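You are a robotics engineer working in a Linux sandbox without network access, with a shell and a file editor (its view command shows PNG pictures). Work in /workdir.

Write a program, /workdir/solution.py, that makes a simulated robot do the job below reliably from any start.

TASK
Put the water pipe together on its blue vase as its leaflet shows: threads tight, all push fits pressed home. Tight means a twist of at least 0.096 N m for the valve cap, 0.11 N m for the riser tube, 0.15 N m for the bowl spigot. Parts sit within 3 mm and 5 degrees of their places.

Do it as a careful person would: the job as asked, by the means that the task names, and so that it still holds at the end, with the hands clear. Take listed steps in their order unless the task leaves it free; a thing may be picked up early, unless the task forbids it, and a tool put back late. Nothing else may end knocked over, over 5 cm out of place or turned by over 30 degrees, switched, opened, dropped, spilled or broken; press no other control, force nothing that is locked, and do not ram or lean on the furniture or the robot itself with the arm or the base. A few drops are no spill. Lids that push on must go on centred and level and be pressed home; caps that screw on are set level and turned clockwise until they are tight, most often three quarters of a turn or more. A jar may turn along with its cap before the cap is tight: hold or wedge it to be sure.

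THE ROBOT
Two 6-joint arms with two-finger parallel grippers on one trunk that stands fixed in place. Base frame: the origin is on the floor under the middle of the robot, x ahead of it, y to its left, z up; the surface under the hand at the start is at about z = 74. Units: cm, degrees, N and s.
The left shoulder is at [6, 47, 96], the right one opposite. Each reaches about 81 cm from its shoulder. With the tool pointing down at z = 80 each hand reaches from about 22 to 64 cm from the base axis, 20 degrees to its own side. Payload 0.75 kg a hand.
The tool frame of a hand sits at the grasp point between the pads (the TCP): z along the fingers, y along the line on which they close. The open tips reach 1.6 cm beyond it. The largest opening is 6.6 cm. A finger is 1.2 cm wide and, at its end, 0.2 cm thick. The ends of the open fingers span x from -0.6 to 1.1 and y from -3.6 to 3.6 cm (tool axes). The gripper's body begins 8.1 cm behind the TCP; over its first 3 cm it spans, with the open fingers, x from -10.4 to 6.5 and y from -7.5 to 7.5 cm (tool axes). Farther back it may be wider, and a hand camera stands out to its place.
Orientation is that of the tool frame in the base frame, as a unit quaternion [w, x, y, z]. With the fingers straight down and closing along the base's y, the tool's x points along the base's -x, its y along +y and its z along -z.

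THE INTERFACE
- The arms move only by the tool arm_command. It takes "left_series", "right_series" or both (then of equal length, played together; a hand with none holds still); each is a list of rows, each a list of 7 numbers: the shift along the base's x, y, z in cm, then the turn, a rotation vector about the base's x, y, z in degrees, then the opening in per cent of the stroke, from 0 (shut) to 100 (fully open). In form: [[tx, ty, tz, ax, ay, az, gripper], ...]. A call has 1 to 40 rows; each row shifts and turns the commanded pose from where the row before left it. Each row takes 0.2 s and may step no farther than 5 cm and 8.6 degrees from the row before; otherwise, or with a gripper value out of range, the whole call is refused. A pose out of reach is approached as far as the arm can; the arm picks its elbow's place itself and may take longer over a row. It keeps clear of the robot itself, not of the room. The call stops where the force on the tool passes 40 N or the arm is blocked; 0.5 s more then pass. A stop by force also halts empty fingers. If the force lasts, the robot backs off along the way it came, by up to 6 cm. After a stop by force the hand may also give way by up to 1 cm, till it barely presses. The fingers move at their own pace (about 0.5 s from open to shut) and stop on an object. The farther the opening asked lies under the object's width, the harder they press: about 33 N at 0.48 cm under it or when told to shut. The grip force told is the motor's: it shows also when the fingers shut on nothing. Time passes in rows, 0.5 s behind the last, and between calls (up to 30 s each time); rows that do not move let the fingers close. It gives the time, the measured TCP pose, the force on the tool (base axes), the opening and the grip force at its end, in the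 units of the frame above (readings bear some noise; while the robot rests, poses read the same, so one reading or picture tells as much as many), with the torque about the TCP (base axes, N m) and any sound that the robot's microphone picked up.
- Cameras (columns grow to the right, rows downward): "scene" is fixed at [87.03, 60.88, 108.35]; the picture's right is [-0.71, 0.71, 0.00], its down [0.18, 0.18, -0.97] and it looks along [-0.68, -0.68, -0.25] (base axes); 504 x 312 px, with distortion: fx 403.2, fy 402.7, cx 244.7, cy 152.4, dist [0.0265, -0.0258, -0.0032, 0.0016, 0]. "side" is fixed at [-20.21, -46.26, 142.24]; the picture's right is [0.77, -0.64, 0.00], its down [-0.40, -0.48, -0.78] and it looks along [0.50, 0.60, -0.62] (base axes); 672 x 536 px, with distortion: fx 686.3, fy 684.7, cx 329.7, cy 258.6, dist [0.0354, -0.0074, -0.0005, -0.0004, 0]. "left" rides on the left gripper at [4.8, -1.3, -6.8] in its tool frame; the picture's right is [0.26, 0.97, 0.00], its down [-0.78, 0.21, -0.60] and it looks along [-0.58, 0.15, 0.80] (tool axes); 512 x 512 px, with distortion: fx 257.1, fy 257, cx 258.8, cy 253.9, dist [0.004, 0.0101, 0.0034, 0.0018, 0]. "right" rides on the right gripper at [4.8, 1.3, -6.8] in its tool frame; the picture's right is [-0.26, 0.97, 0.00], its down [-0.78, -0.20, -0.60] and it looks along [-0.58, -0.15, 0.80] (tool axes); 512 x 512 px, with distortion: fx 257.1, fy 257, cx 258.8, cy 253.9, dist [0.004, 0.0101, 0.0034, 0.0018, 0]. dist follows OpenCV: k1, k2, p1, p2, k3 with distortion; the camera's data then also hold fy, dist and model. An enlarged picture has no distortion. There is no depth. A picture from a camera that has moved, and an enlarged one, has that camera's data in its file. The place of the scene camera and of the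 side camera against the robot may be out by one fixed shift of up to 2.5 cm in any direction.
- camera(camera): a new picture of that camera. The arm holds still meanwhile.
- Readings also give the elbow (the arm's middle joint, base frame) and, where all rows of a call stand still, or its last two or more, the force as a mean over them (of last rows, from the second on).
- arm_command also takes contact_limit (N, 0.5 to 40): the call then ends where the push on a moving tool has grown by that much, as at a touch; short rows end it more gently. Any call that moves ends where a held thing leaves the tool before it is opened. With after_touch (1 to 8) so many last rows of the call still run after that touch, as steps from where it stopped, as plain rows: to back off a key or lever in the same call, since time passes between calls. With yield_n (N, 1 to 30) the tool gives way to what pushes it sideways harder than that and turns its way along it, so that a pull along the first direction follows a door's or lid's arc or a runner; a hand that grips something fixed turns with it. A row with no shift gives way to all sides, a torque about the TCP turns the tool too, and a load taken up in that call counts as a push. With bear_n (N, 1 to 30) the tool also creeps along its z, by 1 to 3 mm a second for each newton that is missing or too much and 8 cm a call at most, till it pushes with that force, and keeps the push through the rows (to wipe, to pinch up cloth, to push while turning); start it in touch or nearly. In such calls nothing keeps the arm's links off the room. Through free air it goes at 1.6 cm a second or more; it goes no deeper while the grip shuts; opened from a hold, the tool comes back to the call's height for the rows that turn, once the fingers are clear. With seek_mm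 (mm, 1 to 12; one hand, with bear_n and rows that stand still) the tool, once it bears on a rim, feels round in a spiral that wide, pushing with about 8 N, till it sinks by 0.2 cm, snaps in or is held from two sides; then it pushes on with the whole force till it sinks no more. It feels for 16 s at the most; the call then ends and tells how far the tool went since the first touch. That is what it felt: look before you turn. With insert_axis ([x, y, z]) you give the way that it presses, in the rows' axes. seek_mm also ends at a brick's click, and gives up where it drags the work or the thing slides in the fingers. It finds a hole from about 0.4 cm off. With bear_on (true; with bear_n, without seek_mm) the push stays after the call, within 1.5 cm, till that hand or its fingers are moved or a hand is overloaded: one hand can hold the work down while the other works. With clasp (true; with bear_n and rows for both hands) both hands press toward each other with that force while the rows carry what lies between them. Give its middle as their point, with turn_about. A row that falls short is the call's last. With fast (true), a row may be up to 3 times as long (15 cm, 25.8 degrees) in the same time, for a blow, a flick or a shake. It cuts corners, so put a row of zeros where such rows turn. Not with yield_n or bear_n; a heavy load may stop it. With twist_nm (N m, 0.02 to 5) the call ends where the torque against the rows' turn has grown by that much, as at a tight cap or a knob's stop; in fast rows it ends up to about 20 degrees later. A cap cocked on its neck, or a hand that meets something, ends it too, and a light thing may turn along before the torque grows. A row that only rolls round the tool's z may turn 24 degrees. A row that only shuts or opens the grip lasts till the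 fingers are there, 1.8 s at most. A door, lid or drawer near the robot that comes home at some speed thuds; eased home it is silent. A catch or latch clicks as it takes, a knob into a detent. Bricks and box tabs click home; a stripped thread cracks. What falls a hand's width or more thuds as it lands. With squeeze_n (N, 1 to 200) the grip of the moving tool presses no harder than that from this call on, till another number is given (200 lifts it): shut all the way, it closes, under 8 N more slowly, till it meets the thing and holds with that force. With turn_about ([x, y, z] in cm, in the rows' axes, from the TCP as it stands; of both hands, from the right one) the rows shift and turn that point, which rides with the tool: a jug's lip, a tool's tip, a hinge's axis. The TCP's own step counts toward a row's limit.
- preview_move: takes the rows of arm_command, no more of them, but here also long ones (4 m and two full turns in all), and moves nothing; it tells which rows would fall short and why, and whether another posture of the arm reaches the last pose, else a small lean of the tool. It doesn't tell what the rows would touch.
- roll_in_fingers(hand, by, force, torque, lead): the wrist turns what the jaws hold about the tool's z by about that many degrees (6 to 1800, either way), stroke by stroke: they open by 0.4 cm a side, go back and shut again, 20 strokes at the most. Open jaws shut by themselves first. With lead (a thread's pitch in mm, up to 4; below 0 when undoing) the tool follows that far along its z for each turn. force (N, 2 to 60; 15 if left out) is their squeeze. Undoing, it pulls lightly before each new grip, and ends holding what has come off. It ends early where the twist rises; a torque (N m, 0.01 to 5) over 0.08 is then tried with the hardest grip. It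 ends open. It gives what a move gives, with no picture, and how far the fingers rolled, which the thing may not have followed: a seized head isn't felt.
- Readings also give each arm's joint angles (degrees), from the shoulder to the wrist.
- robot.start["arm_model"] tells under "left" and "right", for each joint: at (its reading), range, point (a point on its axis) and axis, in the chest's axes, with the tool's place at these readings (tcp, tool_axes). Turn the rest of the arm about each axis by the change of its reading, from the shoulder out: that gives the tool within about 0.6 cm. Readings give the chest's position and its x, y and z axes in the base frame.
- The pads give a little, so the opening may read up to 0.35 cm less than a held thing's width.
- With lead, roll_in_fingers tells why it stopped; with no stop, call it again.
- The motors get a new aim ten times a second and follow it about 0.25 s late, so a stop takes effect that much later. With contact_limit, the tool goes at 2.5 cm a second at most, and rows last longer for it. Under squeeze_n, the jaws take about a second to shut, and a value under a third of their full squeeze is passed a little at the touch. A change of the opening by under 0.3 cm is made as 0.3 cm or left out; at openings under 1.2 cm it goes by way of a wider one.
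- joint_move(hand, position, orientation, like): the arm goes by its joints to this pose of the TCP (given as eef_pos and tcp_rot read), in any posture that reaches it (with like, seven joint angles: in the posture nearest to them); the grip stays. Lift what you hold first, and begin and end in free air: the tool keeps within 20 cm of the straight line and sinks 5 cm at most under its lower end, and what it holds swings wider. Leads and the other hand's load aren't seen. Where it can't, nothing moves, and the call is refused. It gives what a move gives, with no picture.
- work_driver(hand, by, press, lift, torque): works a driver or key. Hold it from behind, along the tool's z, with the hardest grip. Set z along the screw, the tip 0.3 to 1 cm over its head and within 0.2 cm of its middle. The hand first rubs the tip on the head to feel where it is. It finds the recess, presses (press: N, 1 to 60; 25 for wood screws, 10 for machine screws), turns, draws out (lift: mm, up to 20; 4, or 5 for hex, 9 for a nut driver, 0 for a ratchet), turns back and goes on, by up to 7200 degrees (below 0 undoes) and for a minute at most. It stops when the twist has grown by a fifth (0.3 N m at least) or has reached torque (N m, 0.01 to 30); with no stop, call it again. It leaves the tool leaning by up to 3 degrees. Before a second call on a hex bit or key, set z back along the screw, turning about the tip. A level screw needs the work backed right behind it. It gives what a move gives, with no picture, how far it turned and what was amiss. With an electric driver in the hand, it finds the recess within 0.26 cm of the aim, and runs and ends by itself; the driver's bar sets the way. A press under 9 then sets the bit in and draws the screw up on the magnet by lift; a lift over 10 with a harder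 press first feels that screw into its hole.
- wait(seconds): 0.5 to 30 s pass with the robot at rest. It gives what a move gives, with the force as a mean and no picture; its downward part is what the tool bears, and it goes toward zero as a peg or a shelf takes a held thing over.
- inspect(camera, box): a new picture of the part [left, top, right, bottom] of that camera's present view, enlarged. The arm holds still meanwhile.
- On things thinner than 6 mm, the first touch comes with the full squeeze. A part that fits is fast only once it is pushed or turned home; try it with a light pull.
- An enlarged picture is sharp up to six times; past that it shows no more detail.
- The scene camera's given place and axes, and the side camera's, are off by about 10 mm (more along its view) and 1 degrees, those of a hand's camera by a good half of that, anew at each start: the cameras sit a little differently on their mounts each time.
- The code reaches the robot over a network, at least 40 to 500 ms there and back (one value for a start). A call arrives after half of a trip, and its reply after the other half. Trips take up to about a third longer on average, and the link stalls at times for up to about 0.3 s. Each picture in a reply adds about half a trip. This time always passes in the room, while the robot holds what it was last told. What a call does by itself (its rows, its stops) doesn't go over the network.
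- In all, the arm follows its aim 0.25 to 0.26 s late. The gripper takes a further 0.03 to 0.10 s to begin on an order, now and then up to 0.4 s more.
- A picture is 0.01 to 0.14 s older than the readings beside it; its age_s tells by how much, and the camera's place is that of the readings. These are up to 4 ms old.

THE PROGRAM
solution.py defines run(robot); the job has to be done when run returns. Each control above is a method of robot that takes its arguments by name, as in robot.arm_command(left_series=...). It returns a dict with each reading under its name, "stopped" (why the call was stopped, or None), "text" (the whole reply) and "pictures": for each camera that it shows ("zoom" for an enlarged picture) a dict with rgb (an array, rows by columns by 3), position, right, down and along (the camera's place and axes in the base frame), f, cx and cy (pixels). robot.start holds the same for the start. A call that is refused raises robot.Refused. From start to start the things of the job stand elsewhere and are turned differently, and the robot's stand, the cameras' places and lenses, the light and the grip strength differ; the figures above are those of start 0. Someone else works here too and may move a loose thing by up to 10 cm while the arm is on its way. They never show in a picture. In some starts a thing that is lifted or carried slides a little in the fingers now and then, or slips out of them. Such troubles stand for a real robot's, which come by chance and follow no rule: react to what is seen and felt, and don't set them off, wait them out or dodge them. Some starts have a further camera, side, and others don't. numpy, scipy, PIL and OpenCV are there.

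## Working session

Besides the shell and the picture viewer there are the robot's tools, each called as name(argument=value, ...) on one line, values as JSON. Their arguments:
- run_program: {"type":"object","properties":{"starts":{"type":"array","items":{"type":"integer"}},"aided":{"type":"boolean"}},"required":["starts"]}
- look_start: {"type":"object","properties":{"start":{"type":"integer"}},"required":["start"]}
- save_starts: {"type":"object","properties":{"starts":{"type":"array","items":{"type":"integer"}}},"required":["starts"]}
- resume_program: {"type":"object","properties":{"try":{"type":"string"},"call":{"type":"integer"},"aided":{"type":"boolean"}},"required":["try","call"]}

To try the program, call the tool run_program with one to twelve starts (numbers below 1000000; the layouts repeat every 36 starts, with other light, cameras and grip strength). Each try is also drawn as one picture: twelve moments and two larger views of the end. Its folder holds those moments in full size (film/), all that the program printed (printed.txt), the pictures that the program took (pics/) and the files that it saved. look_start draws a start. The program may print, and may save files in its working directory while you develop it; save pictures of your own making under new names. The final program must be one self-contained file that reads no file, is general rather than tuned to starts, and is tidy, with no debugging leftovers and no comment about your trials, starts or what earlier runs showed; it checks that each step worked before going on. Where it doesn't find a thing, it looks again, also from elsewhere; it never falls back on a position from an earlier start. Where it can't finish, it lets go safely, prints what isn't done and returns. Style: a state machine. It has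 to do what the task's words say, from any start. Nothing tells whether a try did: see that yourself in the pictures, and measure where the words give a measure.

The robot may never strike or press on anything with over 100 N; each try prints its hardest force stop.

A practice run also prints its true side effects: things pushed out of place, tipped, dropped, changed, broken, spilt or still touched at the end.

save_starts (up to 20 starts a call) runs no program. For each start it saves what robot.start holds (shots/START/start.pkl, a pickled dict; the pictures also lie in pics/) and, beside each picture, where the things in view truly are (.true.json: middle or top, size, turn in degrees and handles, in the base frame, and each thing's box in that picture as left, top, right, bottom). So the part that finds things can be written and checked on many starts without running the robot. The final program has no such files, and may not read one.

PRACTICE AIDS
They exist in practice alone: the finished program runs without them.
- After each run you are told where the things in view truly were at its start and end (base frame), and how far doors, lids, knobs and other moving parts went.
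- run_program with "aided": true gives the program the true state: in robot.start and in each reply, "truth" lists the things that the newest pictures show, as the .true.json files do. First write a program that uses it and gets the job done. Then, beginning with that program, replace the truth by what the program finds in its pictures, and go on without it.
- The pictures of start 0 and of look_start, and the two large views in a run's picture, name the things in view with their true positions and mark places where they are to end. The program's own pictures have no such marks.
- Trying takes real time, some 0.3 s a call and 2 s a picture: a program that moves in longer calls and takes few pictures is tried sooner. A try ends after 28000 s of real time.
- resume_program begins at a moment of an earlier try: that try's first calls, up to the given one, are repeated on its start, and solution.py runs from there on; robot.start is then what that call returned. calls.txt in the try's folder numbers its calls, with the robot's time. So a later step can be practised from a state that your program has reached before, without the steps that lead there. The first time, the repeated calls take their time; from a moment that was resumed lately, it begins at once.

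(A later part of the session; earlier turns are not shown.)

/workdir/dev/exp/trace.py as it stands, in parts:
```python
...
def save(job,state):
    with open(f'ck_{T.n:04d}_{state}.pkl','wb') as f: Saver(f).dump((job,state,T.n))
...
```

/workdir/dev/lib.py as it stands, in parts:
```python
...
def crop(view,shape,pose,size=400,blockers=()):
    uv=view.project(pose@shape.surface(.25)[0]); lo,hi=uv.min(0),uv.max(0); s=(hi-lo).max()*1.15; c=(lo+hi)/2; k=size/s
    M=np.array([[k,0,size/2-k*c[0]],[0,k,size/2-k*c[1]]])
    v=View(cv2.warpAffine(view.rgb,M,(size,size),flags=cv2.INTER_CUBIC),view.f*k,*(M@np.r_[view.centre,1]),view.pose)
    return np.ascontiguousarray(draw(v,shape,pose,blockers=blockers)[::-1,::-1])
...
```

run_program(starts=[224,225,226,227,228,229,230,231,232,233,234,235], aided=false)

```text
start 224: the program ran to its end; ended at 2601 s after 1338 calls; force stops 0; side effects: none; picture: runs/052_start224/film.png
truly, at the start (base frame, cm): water pipe vase middle [53.3, -17.2, 79.2], turned -78.0 degrees; valve ball middle [43.5, 5.5, 76.8], turned -90.0 degrees; brass collar middle [37.7, -13.1, 75.3], turned 178.0 degrees; green stem bead middle [30.8, -28.0, 75.5], turned -171.0 degrees; coal dish middle [57.2, -35.5, 74.8], turned -22.0 degrees; coal lid middle [27.2, -14.3, 75.6], turned -153.0 degrees; large white seal middle [37.0, -5.5, 75.2], turned -32.0 degrees; water pipe hub middle [42.6, 16.8, 76.6], turned 75.0 degrees; valve cap middle [28.7, 23.3, 75.0], turned -34.0 degrees; small black seal middle [26.8, 3.0, 74.9], turned 59.0 degrees; hose spigot middle [34.7, 5.8, 74.9], turned -101.0 degrees; riser tube middle [36.8, -19.5, 75.0], turned -60.0 degrees; bowl spigot middle [31.0, 14.8, 75.4], turned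 -61.0 degrees; orange bowl seal middle [40.1, -38.4, 75.0], turned 66.0 degrees; clay pipe head middle [42.9, -29.8, 76.6], turned -10.0 degrees; oak cap rail middle [45.5, 24.9, 75.3], turned 0.0 degrees
truly, at the end (base frame, cm): water pipe vase middle [47.6, -21.7, 79.2], turned -177.0 degrees; valve ball middle [49.6, -25.3, 88.2], turned -82.0 degrees; brass collar middle [47.6, -21.6, 90.5], turned -24.0 degrees; green stem bead middle [47.7, -21.6, 93.3], turned -144.0 degrees; coal dish middle [47.6, -21.7, 95.6], turned -142.0 degrees; coal lid middle [47.6, -21.7, 103.4], turned 138.0 degrees; large white seal middle [47.6, -21.7, 84.2], turned -164.0 degrees; water pipe hub middle [47.6, -21.7, 83.0], turned 119.0 degrees; valve cap middle [49.6, -25.3, 88.6], turned -31.0 degrees; small black seal middle [45.6, -18.1, 88.9], turned 30.0 degrees; hose spigot middle [45.6, -18.1, 90.6], turned -75.0 degrees; riser tube middle [47.6, -21.7, 91.8], turned -165.0 degrees; bowl spigot middle [47.6, -21.7, 96.5], turned -112.0 degrees; orange bowl seal middle [47.6, -21.7, 97.4], turned 31.0 degrees; clay pipe head middle [47.6, -21.7, 99.8], turned -25.0 degrees; dome stud middle [28.1, 43.0, 76.8], turned -90.0 degrees
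The valve cap took a twist of 0.39 N m.
The riser took a twist of 0.27 N m.
The bowl spigot took a twist of 0.25 N m.
The water pipe is put together.

start 225: the program ran to its end; ended at 2512 s after 1294 calls; force stops 0; side effects: none; picture: runs/052_start225/film.png
truly, at the start (base frame, cm): water pipe vase middle [47.2, -15.7, 79.2], turned -178.0 degrees; valve ball middle [48.5, 5.5, 76.8], turned -90.0 degrees; brass collar middle [36.5, -19.2, 75.3], turned 46.0 degrees; green stem bead middle [59.5, -21.2, 75.5], turned -118.0 degrees; coal dish middle [55.0, -36.5, 74.8], turned 102.0 degrees; coal lid middle [59.7, -7.1, 75.6], turned -114.0 degrees; large white seal middle [40.4, -1.8, 75.2], turned 35.0 degrees; water pipe hub middle [54.3, -2.3, 76.6], turned 156.0 degrees; valve cap middle [40.7, 10.0, 75.0], turned 137.0 degrees; small black seal middle [30.0, -4.2, 74.9], turned 150.0 degrees; hose spigot middle [51.4, -25.9, 74.9], turned 24.0 degrees; riser tube middle [37.9, 16.8, 75.0], turned 90.0 degrees; bowl spigot middle [58.9, 19.7, 75.4], turned -176.0 degrees; orange bowl seal middle [42.7, -26.0, 75.0], turned -101.0 degrees; clay pipe head middle [42.5, -36.0, 76.6], turned -15.0 degrees; dome stud middle [33.1, 31.6, 76.8], turned -90.0 degrees
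truly, at the end (base frame, cm): water pipe vase middle [45.1, -18.4, 79.2], turned -100.0 degrees; valve ball middle [47.3, -21.8, 88.2], turned -85.0 degrees; brass collar middle [45.1, -18.3, 90.5], turned 81.0 degrees; green stem bead middle [45.1, -18.3, 93.3], turned -143.0 degrees; coal dish middle [45.1, -18.5, 95.6], turned 92.0 degrees; coal lid middle [45.1, -18.4, 103.4], turned -145.0 degrees; large white seal middle [45.1, -18.4, 84.2], turned -56.0 degrees; water pipe hub middle [45.1, -18.4, 83.0], turned 123.0 degrees; valve cap middle [47.3, -21.8, 88.6], turned 72.0 degrees; small black seal middle [42.8, -15.0, 88.9], turned 112.0 degrees; hose spigot middle [42.8, -15.0, 90.6], turned 131.0 degrees; riser tube middle [45.1, -18.4, 91.8], turned -16.0 degrees; bowl spigot middle [45.1, -18.4, 96.5], turned 122.0 degrees; orange bowl seal middle [45.1, -18.4, 97.4], turned 133.0 degrees; clay pipe head middle [45.1, -18.4, 99.8], turned -22.0 degrees; dome stud middle [33.1, 43.0, 76.8], turned -90.0 degrees
The valve cap took a twist of 0.26 N m.
The riser took a twist of 0.20 N m.
The bowl spigot took a twist of 0.30 N m.
The water pipe is put together.

start 226: the program ran to its end; ended at 3338 s after 1518 calls; force stops 0; side effects: none; picture: runs/052_start226/film.png
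truly, at the start (base frame, cm): water pipe vase middle [54.3, 3.1, 79.2], turned 90.0 degrees; valve ball middle [53.5, 20.5, 76.8], turned -90.0 degrees; brass collar middle [38.8, 19.1, 75.3], turned 109.0 degrees; green stem bead middle [44.1, 7.9, 75.5], turned 15.0 degrees; coal dish middle [68.1, -16.3, 74.8], turned 110.0 degrees; coal lid middle [41.6, -14.3, 75.6], turned 101.0 degrees; large white seal middle [46.7, 32.6, 75.2], turned 170.0 degrees; water pipe hub middle [66.4, 4.6, 76.6], turned 152.0 degrees; valve cap middle [43.2, 25.4, 75.0], turned 108.0 degrees; small black seal middle [43.0, 13.7, 74.9], turned -38.0 degrees; hose spigot middle [36.4, -22.3, 74.9], turned -63.0 degrees; riser tube middle [61.3, 24.8, 75.0], turned 115.0 degrees; bowl spigot middle [33.8, -1.6, 75.4], turned 132.0 degrees; orange bowl seal middle [49.1, -9.0, 75.0], turned 96.0 degrees; clay pipe head middle [47.2, -25.0, 76.6], turned 33.0 degrees; dome stud middle [38.1, 46.6, 76.8], turned -90.0 degrees
truly, at the end (base frame, cm): water pipe vase middle [38.5, -12.2, 79.2], turned 84.0 degrees; valve ball middle [39.6, -16.2, 88.2], turned 151.0 degrees; brass collar middle [38.5, -12.1, 90.5], turned 165.0 degrees; green stem bead middle [38.5, -12.2, 93.3], turned -78.0 degrees; coal dish middle [38.5, -12.2, 95.6], turned -98.0 degrees; coal lid middle [38.5, -12.2, 103.4], turned 102.0 degrees; large white seal middle [38.5, -12.2, 84.1], turned 87.0 degrees; water pipe hub middle [38.5, -12.2, 83.0], turned 105.0 degrees; valve cap middle [39.6, -16.1, 88.6], turned 124.0 degrees; small black seal middle [37.4, -8.2, 88.9], turned -21.0 degrees; hose spigot middle [37.4, -8.2, 90.6], turned -126.0 degrees; riser tube middle [38.5, -12.2, 91.8], turned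 74.0 degrees; bowl spigot middle [38.5, -12.2, 96.5], turned 167.0 degrees; orange bowl seal middle [38.5, -12.2, 97.4], turned -30.0 degrees; clay pipe head middle [38.5, -12.2, 99.8], turned 12.0 degrees; dome stud middle [38.1, 46.6, 76.8], turned -90.0 degrees
The valve cap took a twist of 0.17 N m.
The riser took a twist of 0.20 N m.
In 'take': the bowl spigot was not seen where it should be.
The bowl spigot took a twist of 0.40 N m.
In 'take': the orange seal was not seen where it should be.
In 'choose': the orange seal was not found.
In 'choose': the orange seal was not found.
In 'choose': the orange seal was not found.
The water pipe is put together.

start 227: the program ran to its end; ended at 2862 s after 1384 calls; force stops 0; side effects: none; picture: runs/052_start227/film.png
truly, at the start (base frame, cm): water pipe vase middle [50.4, -4.0, 79.2], turned 147.0 degrees; valve ball middle [43.5, 15.5, 76.8], turned -90.0 degrees; brass collar middle [56.3, -32.8, 75.3], turned -123.0 degrees; green stem bead middle [26.7, -22.0, 75.5], turned 90.0 degrees; coal dish middle [49.8, -21.3, 74.8], turned 97.0 degrees; coal lid middle [36.4, -18.3, 75.6], turned -76.0 degrees; large white seal middle [30.9, -7.3, 75.2], turned 118.0 degrees; water pipe hub middle [46.3, 23.3, 76.6], turned 139.0 degrees; valve cap middle [57.3, 10.2, 75.0], turned -91.0 degrees; small black seal middle [33.6, 21.0, 74.9], turned -109.0 degrees; hose spigot middle [31.9, 13.1, 74.9], turned -29.0 degrees; riser tube middle [57.9, 25.1, 75.0], turned 57.0 degrees; bowl spigot middle [61.4, -19.8, 75.4], turned -85.0 degrees; orange bowl seal middle [26.7, -16.2, 75.0], turned -102.0 degrees; clay pipe head middle [36.8, -29.2, 76.6], turned -126.0 degrees; oak cap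 rail middle [45.5, 34.9, 75.3], turned 0.0 degrees
truly, at the end (base frame, cm): water pipe vase middle [36.1, -8.2, 79.2], turned 118.0 degrees; valve ball middle [37.9, -11.9, 88.2], turned 79.0 degrees; brass collar middle [36.2, -8.3, 90.5], turned 67.0 degrees; green stem bead middle [36.1, -8.2, 93.3], turned -38.0 degrees; coal dish middle [36.1, -8.2, 95.6], turned -126.0 degrees; coal lid middle [36.2, -8.1, 103.4], turned -151.0 degrees; large white seal middle [36.1, -8.2, 84.1], turned 160.0 degrees; water pipe hub middle [36.1, -8.2, 83.0], turned 116.0 degrees; valve cap middle [37.9, -11.9, 88.6], turned -139.0 degrees; small black seal middle [34.4, -4.5, 88.9], turned -177.0 degrees; hose spigot middle [34.4, -4.5, 90.6], turned 116.0 degrees; riser tube middle [36.1, -8.2, 91.8], turned 60.0 degrees; bowl spigot middle [36.1, -8.2, 96.5], turned -61.0 degrees; orange bowl seal middle [36.1, -8.2, 97.4], turned -152.0 degrees; clay pipe head middle [36.1, -8.2, 99.8], turned -141.0 degrees; dome stud middle [28.1, 41.6, 76.8], turned -90.0 degrees
In 'take': the vase slipped out of the right hand.
The valve cap took a twist of 0.38 N m.
The riser took a twist of 0.21 N m.
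In 'take': the bead was not seen where it should be.
The bowl spigot took a twist of 0.23 N m.
The water pipe is put together.

start 228: the program ran to its end; ended at 3022 s after 1345 calls; force stops 0; side effects: none; picture: runs/052_start228/film.png
truly, at the start (base frame, cm): water pipe vase middle [44.7, -2.4, 79.2], turned -96.0 degrees; valve ball middle [43.5, 15.5, 76.8], turned -90.0 degrees; brass collar middle [31.7, -11.4, 75.3], turned 81.0 degrees; green stem bead middle [46.1, -22.3, 75.5], turned -28.0 degrees; coal dish middle [57.0, -22.3, 74.8], turned 174.0 degrees; coal lid middle [29.1, -25.7, 75.6], turned -122.0 degrees; large white seal middle [64.9, 26.1, 75.2], turned 36.0 degrees; water pipe hub middle [57.8, 8.1, 76.6], turned -131.0 degrees; valve cap middle [39.1, -13.6, 75.0], turned 71.0 degrees; small black seal middle [33.4, -5.5, 74.9], turned 3.0 degrees; hose spigot middle [44.6, 10.9, 75.7], turned 94.0 degrees; riser tube middle [61.1, -1.7, 75.0], turned -3.0 degrees; bowl spigot middle [33.7, -17.5, 75.4], turned -109.0 degrees; orange bowl seal middle [31.7, 17.7, 75.0], turned 13.0 degrees; clay pipe head middle [59.4, -10.3, 76.6], turned 73.0 degrees; oak cap rail middle [45.5, 34.9, 75.3], turned 0.0 degrees
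truly, at the end (base frame, cm): water pipe vase middle [39.7, -13.7, 79.2], turned 20.0 degrees; valve ball middle [41.6, -17.3, 88.2], turned 174.0 degrees; brass collar middle [39.7, -13.7, 90.5], turned 37.0 degrees; green stem bead middle [39.7, -13.7, 93.3], turned -37.0 degrees; coal dish middle [39.8, -13.7, 95.6], turned -78.0 degrees; coal lid middle [39.7, -13.7, 103.4], turned 179.0 degrees; large white seal middle [39.7, -13.7, 84.1], turned 20.0 degrees; water pipe hub middle [39.7, -13.7, 83.0], turned 117.0 degrees; valve cap middle [41.6, -17.3, 88.6], turned 37.0 degrees; small black seal middle [37.8, -10.0, 88.9], turned 42.0 degrees; hose spigot middle [37.8, -10.0, 90.6], turned 109.0 degrees; riser tube middle [39.7, -13.7, 91.8], turned -176.0 degrees; bowl spigot middle [39.7, -13.7, 96.5], turned -68.0 degrees; orange bowl seal middle [39.7, -13.7, 97.4], turned -4.0 degrees; clay pipe head middle [39.7, -13.7, 99.8], turned 55.0 degrees; dome stud middle [28.1, 41.6, 76.8], turned -90.0 degrees
The valve cap took a twist of 0.20 N m.
The riser took a twist of 0.35 N m.
In 'take': the collar was not seen where it should be.
The bowl spigot took a twist of 0.23 N m.
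The water pipe is put together.

start 229: the program ran to its end; ended at 2651 s after 1330 calls; force stops 0; side effects: none; picture: runs/052_start229/film.png
truly, at the start (base frame, cm): water pipe vase middle [50.4, -7.2, 79.2], turned -63.0 degrees; valve ball middle [38.5, 5.5, 76.8], turned -90.0 degrees; brass collar middle [25.0, -30.9, 75.3], turned 133.0 degrees; green stem bead middle [41.0, -29.9, 75.5], turned 95.0 degrees; coal dish middle [51.3, -27.4, 74.8], turned 4.0 degrees; coal lid middle [22.7, -39.1, 75.6], turned -117.0 degrees; large white seal middle [32.2, 0.6, 75.2], turned -174.0 degrees; water pipe hub middle [46.4, 11.5, 76.6], turned -125.0 degrees; valve cap middle [25.5, -1.5, 75.0], turned 97.0 degrees; small black seal middle [41.6, 18.5, 74.9], turned 124.0 degrees; hose spigot middle [42.6, -39.7, 74.9], turned 104.0 degrees; riser tube middle [32.8, -19.2, 75.0], turned 31.0 degrees; bowl spigot middle [33.2, -9.6, 75.4], turned 172.0 degrees; orange bowl seal middle [21.8, -18.4, 75.0], turned -122.0 degrees; clay pipe head middle [32.5, -37.3, 76.6], turned -102.0 degrees; oak cap rail middle [40.5, 24.9, 75.3], turned 0.0 degrees
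truly, at the end (base frame, cm): water pipe vase middle [41.5, -13.3, 79.2], turned -37.0 degrees; valve ball middle [43.5, -16.9, 88.2], turned -138.0 degrees; brass collar middle [41.5, -13.3, 90.5], turned 65.0 degrees; green stem bead middle [41.4, -13.4, 93.3], turned 151.0 degrees; coal dish middle [41.5, -13.3, 95.6], turned 87.0 degrees; coal lid middle [41.4, -13.4, 103.4], turned 145.0 degrees; large white seal middle [41.5, -13.3, 84.2], turned -167.0 degrees; water pipe hub middle [41.5, -13.3, 83.0], turned 119.0 degrees; valve cap middle [43.5, -16.9, 88.6], turned 3.0 degrees; small black seal middle [39.5, -9.7, 88.9], turned 27.0 degrees; hose spigot middle [39.5, -9.7, 90.6], turned -138.0 degrees; riser tube middle [41.5, -13.3, 91.8], turned 13.0 degrees; bowl spigot middle [41.5, -13.3, 96.5], turned -36.0 degrees; orange bowl seal middle [41.5, -13.3, 97.4], turned 118.0 degrees; clay pipe head middle [41.5, -13.3, 99.8], turned -3.0 degrees; dome stud middle [27.9, 43.0, 76.8], turned -90.0 degrees
The valve cap took a twist of 0.27 N m.
The riser took a twist of 0.31 N m.
In 'take': the dish was not seen where it should be.
The bowl spigot took a twist of 0.30 N m.
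The water pipe is put together.

start 230: the program ran to its end; ended at 2626 s after 1396 calls; force stops 0; side effects: none; picture: runs/052_start230/film.png
truly, at the start (base frame, cm): water pipe vase middle [41.0, -2.2, 79.2], turned -91.0 degrees; valve ball middle [38.5, 15.5, 76.8], turned -90.0 degrees; brass collar middle [21.4, -4.7, 75.3], turned 87.0 degrees; green stem bead middle [24.5, -27.3, 75.5], turned 17.0 degrees; coal dish middle [44.4, -21.5, 74.8], turned -94.0 degrees; coal lid middle [54.7, -5.7, 75.6], turned -130.0 degrees; large white seal middle [32.3, -16.0, 75.2], turned -53.0 degrees; water pipe hub middle [50.9, 20.7, 76.6], turned 44.0 degrees; valve cap middle [33.0, 27.8, 75.0], turned -21.0 degrees; small black seal middle [56.2, 7.4, 74.9], turned 79.0 degrees; hose spigot middle [30.3, -4.7, 74.9], turned -175.0 degrees; riser tube middle [41.2, 29.0, 75.0], turned 81.0 degrees; bowl spigot middle [51.4, 7.2, 75.4], turned 55.0 degrees; orange bowl seal middle [24.6, -18.2, 75.0], turned -38.0 degrees; clay pipe head middle [32.6, -25.0, 76.6], turned -38.0 degrees; oak cap rail middle [40.5, 34.9, 75.3], turned 0.0 degrees
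truly, at the end (base frame, cm): water pipe vase middle [38.6, -10.3, 79.2], turned -18.0 degrees; valve ball middle [40.4, -14.0, 88.2], turned -18.0 degrees; brass collar middle [38.6, -10.4, 90.5], turned -4.0 degrees; green stem bead middle [38.6, -10.4, 93.3], turned 131.0 degrees; coal dish middle [38.6, -10.4, 95.6], turned 168.0 degrees; coal lid middle [38.5, -10.3, 103.4], turned -163.0 degrees; large white seal middle [38.6, -10.4, 84.1], turned 92.0 degrees; water pipe hub middle [38.6, -10.4, 83.0], turned 118.0 degrees; valve cap middle [40.5, -14.0, 88.6], turned -128.0 degrees; small black seal middle [36.7, -6.7, 88.9], turned 25.0 degrees; hose spigot middle [36.7, -6.7, 90.6], turned -67.0 degrees; riser tube middle [38.6, -10.4, 91.8], turned 10.0 degrees; bowl spigot middle [38.6, -10.4, 96.5], turned -42.0 degrees; orange bowl seal middle [38.6, -10.4, 97.4], turned -150.0 degrees; clay pipe head middle [38.6, -10.4, 99.8], turned 35.0 degrees; dome stud middle [27.9, 45.4, 76.8], turned -90.0 degrees
In 'fit': the pipe was not seen where it should be.
In 'take': the valve cap slipped out of the left hand.
The valve cap took a twist of 0.21 N m.
In 'screw': the right hand met something on its way.
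The riser took a twist of 0.27 N m.
The bowl spigot took a twist of 0.33 N m.
The water pipe is put together.

start 231: the program ran to its end; ended at 2619 s after 1234 calls; force stops 0; side effects: none; picture: runs/052_start231/film.png
truly, at the start (base frame, cm): water pipe vase middle [55.0, -1.6, 79.2], turned 77.0 degrees; valve ball middle [43.5, 15.5, 76.8], turned -90.0 degrees; brass collar middle [35.0, -8.9, 75.3], turned 122.0 degrees; green stem bead middle [42.0, -6.4, 75.5], turned -142.0 degrees; coal dish middle [55.5, -23.1, 74.8], turned -68.0 degrees; coal lid middle [39.7, -17.2, 75.6], turned -125.0 degrees; large white seal middle [38.8, 1.6, 75.2], turned 180.0 degrees; water pipe hub middle [58.2, 13.1, 76.6], turned -1.0 degrees; valve cap middle [24.9, 6.3, 75.0], turned 102.0 degrees; small black seal middle [28.7, -4.4, 74.9], turned -111.0 degrees; hose spigot middle [38.2, 11.9, 74.9], turned -13.0 degrees; riser tube middle [32.1, 25.0, 75.0], turned -110.0 degrees; bowl spigot middle [28.3, 16.5, 75.4], turned -153.0 degrees; orange bowl seal middle [29.4, -17.2, 75.0], turned 110.0 degrees; clay pipe head middle [42.0, -27.5, 76.6], turned 154.0 degrees; dome stud middle [32.9, 41.6, 76.8], turned -90.0 degrees
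truly, at the end (base frame, cm): water pipe vase middle [41.0, -16.7, 79.2], turned -7.0 degrees; valve ball middle [42.8, -20.3, 88.2], turned -56.0 degrees; brass collar middle [41.0, -16.7, 90.5], turned -63.0 degrees; green stem bead middle [40.9, -16.7, 93.3], turned -4.0 degrees; coal dish middle [41.0, -16.8, 95.6], turned -89.0 degrees; coal lid middle [40.9, -16.6, 103.4], turned -83.0 degrees; large white seal middle [41.0, -16.7, 84.2], turned 58.0 degrees; water pipe hub middle [41.0, -16.7, 83.0], turned 117.0 degrees; valve cap middle [42.9, -20.3, 88.6], turned 38.0 degrees; small black seal middle [39.1, -13.1, 88.9], turned -100.0 degrees; hose spigot middle [39.1, -13.1, 90.6], turned 118.0 degrees; riser tube middle [41.0, -16.7, 91.8], turned 44.0 degrees; bowl spigot middle [41.0, -16.7, 96.5], turned 156.0 degrees; orange bowl seal middle [41.0, -16.7, 97.4], turned -90.0 degrees; clay pipe head middle [41.0, -16.7, 99.8], turned 149.0 degrees; dome stud middle [28.1, 41.6, 76.8], turned -90.0 degrees
The valve cap took a twist of 0.19 N m.
The riser took a twist of 0.25 N m.
The bowl spigot took a twist of 0.50 N m.
The water pipe is put together.

start 232: the program ran to its end; ended at 3030 s after 1385 calls; force stops 0; side effects: none; picture: runs/052_start232/film.png
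truly, at the start (base frame, cm): water pipe vase middle [49.1, -1.2, 79.2], turned -89.0 degrees; valve ball middle [43.5, 15.5, 76.8], turned -90.0 degrees; brass collar middle [61.0, 6.4, 75.3], turned -56.0 degrees; green stem bead middle [43.3, -19.8, 75.5], turned 85.0 degrees; coal dish middle [53.2, -15.6, 74.8], turned -92.0 degrees; coal lid middle [34.3, -8.3, 75.6], turned 9.0 degrees; large white seal middle [37.1, 1.4, 75.2], turned -68.0 degrees; water pipe hub middle [59.2, 21.6, 76.6], turned -177.0 degrees; valve cap middle [33.7, 23.2, 75.0], turned -15.0 degrees; small black seal middle [37.8, 16.6, 74.9], turned -151.0 degrees; hose spigot middle [34.1, -15.8, 74.9], turned 44.0 degrees; riser tube middle [44.9, 30.3, 75.0], turned 88.0 degrees; bowl spigot middle [34.0, 10.3, 75.4], turned -115.0 degrees; orange bowl seal middle [26.8, -9.2, 75.0], turned 66.0 degrees; clay pipe head middle [27.3, -25.9, 76.6], turned -84.0 degrees; oak cap rail middle [45.5, 34.9, 75.3], turned 0.0 degrees
truly, at the end (base frame, cm): water pipe vase middle [37.4, -13.4, 79.2], turned -78.0 degrees; valve ball middle [38.2, -17.4, 88.2], turned 171.0 degrees; brass collar middle [37.4, -13.4, 90.5], turned -129.0 degrees; green stem bead middle [37.4, -13.4, 93.3], turned 6.0 degrees; coal dish middle [37.3, -13.4, 95.6], turned -48.0 degrees; coal lid middle [37.3, -13.3, 103.4], turned -67.0 degrees; large white seal middle [37.4, -13.4, 84.2], turned 21.0 degrees; water pipe hub middle [37.4, -13.4, 83.0], turned 102.0 degrees; valve cap middle [38.2, -17.4, 88.6], turned 93.0 degrees; small black seal middle [36.5, -9.4, 88.9], turned 142.0 degrees; hose spigot middle [36.5, -9.4, 90.6], turned -159.0 degrees; riser tube middle [37.4, -13.4, 91.8], turned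 1.0 degrees; bowl spigot middle [37.4, -13.4, 96.5], turned -147.0 degrees; orange bowl seal middle [37.4, -13.4, 97.4], turned -167.0 degrees; clay pipe head middle [37.4, -13.4, 99.8], turned 30.0 degrees; dome stud middle [28.1, 41.6, 76.8], turned -90.0 degrees
The valve cap took a twist of 0.26 N m.
In 'offer': the riser slipped out of the left hand.
In 'take': the riser was not seen where it should be.
The riser took a twist of 0.18 N m.
The bowl spigot took a twist of 0.34 N m.
The water pipe is put together.

start 233: the program ran to its end; ended at 2779 s after 1278 calls; force stops 1, the hardest at 40 N; side effects: none; picture: runs/052_start233/film.png
truly, at the start (base frame, cm): water pipe vase middle [45.7, -2.1, 79.2], turned -95.0 degrees; valve ball middle [43.5, 15.5, 76.8], turned -90.0 degrees; brass collar middle [34.0, -8.0, 75.3], turned 43.0 degrees; green stem bead middle [26.5, -14.7, 75.5], turned -100.0 degrees; coal dish middle [52.4, -18.5, 74.8], turned -4.0 degrees; coal lid middle [30.5, -22.9, 75.6], turned 180.0 degrees; large white seal middle [38.4, 29.0, 75.2], turned 176.0 degrees; water pipe hub middle [57.1, 15.9, 76.6], turned 179.0 degrees; valve cap middle [61.2, -1.4, 75.0], turned 83.0 degrees; small black seal middle [26.7, 6.3, 74.9], turned 98.0 degrees; hose spigot middle [60.6, 5.2, 74.9], turned 108.0 degrees; riser tube middle [36.5, 21.6, 75.0], turned -82.0 degrees; bowl spigot middle [37.9, -14.8, 75.4], turned -86.0 degrees; orange bowl seal middle [47.3, -31.5, 75.0], turned 128.0 degrees; clay pipe head middle [39.5, -24.5, 76.6], turned -43.0 degrees; dome stud middle [28.1, 41.6, 76.8], turned -90.0 degrees
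truly, at the end (base frame, cm): water pipe vase middle [32.5, 12.5, 79.2], turned 49.0 degrees; valve ball middle [34.1, 16.3, 88.2], turned -69.0 degrees; brass collar middle [32.6, 12.5, 90.5], turned -41.0 degrees; green stem bead middle [32.5, 12.4, 93.3], turned 178.0 degrees; coal dish middle [32.5, 12.4, 95.6], turned 68.0 degrees; coal lid middle [32.5, 12.5, 103.4], turned 93.0 degrees; large white seal middle [32.5, 12.5, 84.2], turned -33.0 degrees; water pipe hub middle [32.5, 12.5, 83.0], turned -112.0 degrees; valve cap middle [34.0, 16.3, 88.6], turned 71.0 degrees; small black seal middle [31.0, 8.7, 88.9], turned 83.0 degrees; hose spigot middle [31.0, 8.7, 90.6], turned 6.0 degrees; riser tube middle [32.5, 12.5, 91.8], turned -178.0 degrees; bowl spigot middle [32.5, 12.5, 96.5], turned -2.0 degrees; orange bowl seal middle [32.5, 12.5, 97.4], turned -70.0 degrees; clay pipe head middle [32.5, 12.5, 99.8], turned -8.0 degrees; dome stud middle [28.1, 41.6, 76.8], turned -90.0 degrees
The valve cap took a twist of 0.17 N m.
The riser took a twist of 0.21 N m.
The bowl spigot took a twist of 0.34 N m.
The water pipe is put together.

start 234: the program ran to its end; ended at 2558 s after 1304 calls; force stops 0; side effects: none; picture: runs/052_start234/film.png
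truly, at the start (base frame, cm): water pipe vase middle [51.2, -6.3, 79.2], turned 80.0 degrees; valve ball middle [43.5, 15.5, 76.8], turned -90.0 degrees; brass collar middle [30.1, 16.9, 75.3], turned 146.0 degrees; green stem bead middle [39.1, 1.3, 75.5], turned -40.0 degrees; coal dish middle [56.3, -21.9, 74.8], turned -11.0 degrees; coal lid middle [38.4, -14.0, 75.6], turned -54.0 degrees; large white seal middle [40.4, -22.6, 75.2], turned 168.0 degrees; water pipe hub middle [51.5, 26.5, 76.6], turned 68.0 degrees; valve cap middle [61.7, -8.5, 75.0], turned 132.0 degrees; small black seal middle [40.6, 27.5, 74.9], turned -112.0 degrees; hose spigot middle [50.3, 5.9, 74.9], turned -82.0 degrees; riser tube middle [25.6, 4.1, 75.0], turned -87.0 degrees; bowl spigot middle [38.6, -6.4, 75.4], turned -120.0 degrees; orange bowl seal middle [30.0, -25.5, 75.0], turned 31.0 degrees; clay pipe head middle [28.9, -8.6, 76.6], turned 154.0 degrees; oak cap rail middle [45.5, 34.9, 75.3], turned 0.0 degrees
truly, at the end (base frame, cm): water pipe vase middle [33.3, 14.3, 79.2], turned 48.0 degrees; valve ball middle [34.6, 18.1, 88.2], turned 17.0 degrees; brass collar middle [33.3, 14.3, 90.5], turned 125.0 degrees; green stem bead middle [33.4, 14.3, 93.3], turned 166.0 degrees; coal dish middle [33.4, 14.3, 95.6], turned 50.0 degrees; coal lid middle [33.4, 14.2, 103.4], turned -40.0 degrees; large white seal middle [33.3, 14.3, 84.2], turned 76.0 degrees; water pipe hub middle [33.3, 14.3, 83.0], turned -109.0 degrees; valve cap middle [34.6, 18.1, 88.6], turned -172.0 degrees; small black seal middle [32.0, 10.4, 88.9], turned -102.0 degrees; hose spigot middle [32.0, 10.4, 90.6], turned -149.0 degrees; riser tube middle [33.3, 14.3, 91.8], turned 148.0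 degrees; bowl spigot middle [33.3, 14.3, 96.5], turned -128.0 degrees; orange bowl seal middle [33.3, 14.3, 97.4], turned -66.0 degrees; clay pipe head middle [33.3, 14.3, 99.8], turned 165.0 degrees; dome stud middle [28.1, 41.6, 76.8], turned -90.0 degrees
In 'take': the valve cap slipped out of the right hand.
The valve cap took a twist of 0.22 N m.
The riser took a twist of 0.31 N m.
In 'take': the collar was not seen where it should be.
The bowl spigot took a twist of 0.54 N m.
In 'take': the orange seal was not seen where it should be.
The water pipe is put together.

start 235: the program ran to its end; ended at 2407 s after 1202 calls; force stops 0; side effects: none; picture: runs/052_start235/film.png
truly, at the start (base frame, cm): water pipe vase middle [48.9, -13.0, 79.2], turned -90.0 degrees; valve ball middle [48.5, 15.5, 76.8], turned -90.0 degrees; brass collar middle [41.3, -27.8, 75.3], turned -97.0 degrees; green stem bead middle [44.6, -1.8, 75.5], turned -103.0 degrees; coal dish middle [54.4, -28.6, 74.8], turned -6.0 degrees; coal lid middle [62.2, -6.9, 75.6], turned 149.0 degrees; large white seal middle [60.2, 28.5, 75.2], turned -100.0 degrees; water pipe hub middle [65.7, 8.3, 76.6], turned -143.0 degrees; valve cap middle [31.2, 13.0, 75.0], turned -118.0 degrees; small black seal middle [35.1, -4.6, 74.9], turned -106.0 degrees; hose spigot middle [43.5, 13.7, 74.9], turned 38.0 degrees; riser tube middle [34.9, 19.4, 75.0], turned -57.0 degrees; bowl spigot middle [37.2, 11.2, 75.4], turned 65.0 degrees; orange bowl seal middle [40.6, 5.4, 75.0], turned -98.0 degrees; clay pipe head middle [36.5, -19.4, 76.6], turned -111.0 degrees; dome stud middle [37.9, 41.6, 76.8], turned -90.0 degrees
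truly, at the end (base frame, cm): water pipe vase middle [41.4, -13.9, 79.2], turned -17.0 degrees; valve ball middle [43.6, -17.4, 88.2], turned 175.0 degrees; brass collar middle [41.4, -13.9, 90.5], turned 23.0 degrees; green stem bead middle [41.5, -13.9, 93.3], turned 29.0 degrees; coal dish middle [41.5, -13.9, 95.6], turned 40.0 degrees; coal lid middle [41.4, -14.0, 103.4], turned 126.0 degrees; large white seal middle [41.4, -13.9, 84.2], turned -63.0 degrees; water pipe hub middle [41.4, -13.9, 83.0], turned 122.0 degrees; valve cap middle [43.6, -17.4, 88.6], turned -144.0 degrees; small black seal middle [39.3, -10.4, 88.9], turned 25.0 degrees; hose spigot middle [39.3, -10.4, 90.6], turned 147.0 degrees; riser tube middle [41.4, -13.9, 91.8], turned 25.0 degrees; bowl spigot middle [41.4, -13.9, 96.5], turned 33.0 degrees; orange bowl seal middle [41.4, -13.9, 97.4], turned -106.0 degrees; clay pipe head middle [41.4, -13.9, 99.8], turned -95.0 degrees; dome stud middle [33.1, 45.4, 76.8], turned -90.0 degrees
The valve cap took a twist of 0.16 N m.
The riser took a twist of 0.28 N m.
The bowl spigot took a twist of 0.35 N m.
The water pipe is put together.
```

```bash
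cd /workdir; for s in 224 229 235; do cmp solution.py runs/052_start$s/solution.py && echo same $s; done; grep -c "pickle\|truth\|Spy\|open(" solution.py; grep -n "open(" solution.py; grep -h "slipped\|met something\|not heard\|Not done" runs/052_start*/printed.txt; python3 - <<'EOF'
import glob
from PIL import Image, ImageDraw
ims=[]
for s in range(224,236):
    f=sorted(glob.glob(f'/workdir/runs/052_start{s}/film/11_*.png'))[0]
    im=Image.open(f).convert('RGB'); w,h=im.size
    im=im.crop((int(.15*w),0,int(.8*w),int(.85*h))).resize((400,324),Image.LANCZOS)
    ImageDraw.Draw(im).text((4,4),str(s),fill=(255,255,0)); ims.append(im)
M=Image.new('RGB',(1600,972))
for i,im in enumerate(ims): M.paste(im,(400*(i%4),324*(i//4)))
M.save('/tmp/ends.png')
EOF
```

```text
same 224
same 229
same 235
0
In 'take': the vase slipped out of the right hand.
In 'take': the valve cap slipped out of the left hand.
In 'screw': the right hand met something on its way.
In 'offer': the riser slipped out of the left hand.
In 'take': the valve cap slipped out of the right hand.
```

View /tmp/ends.png

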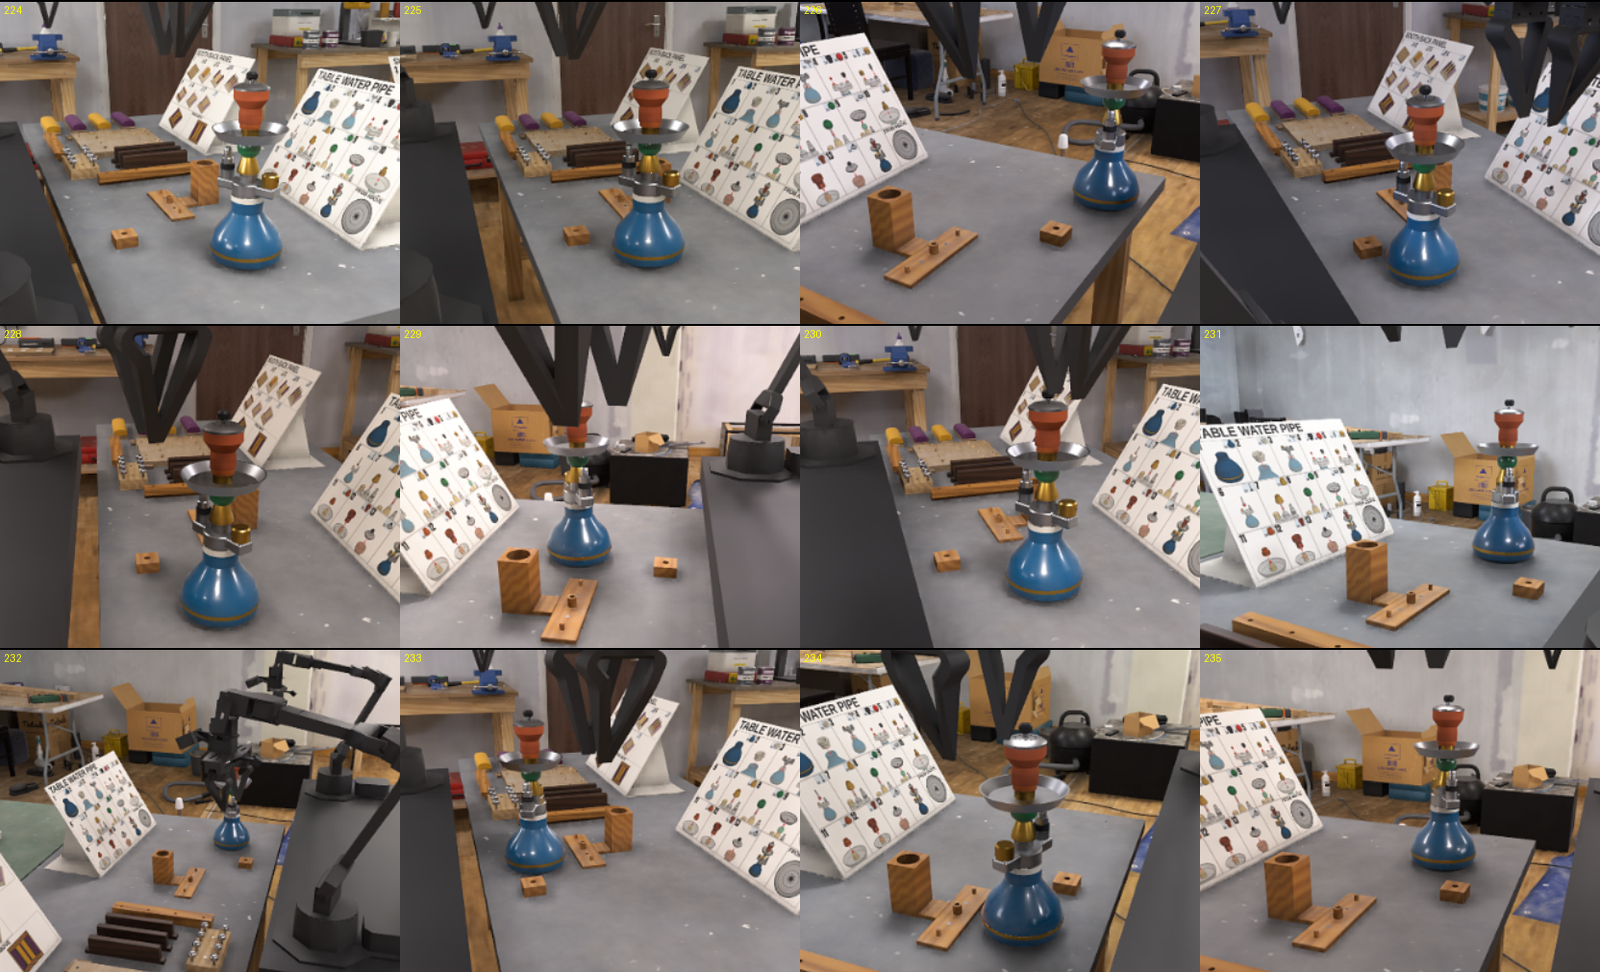

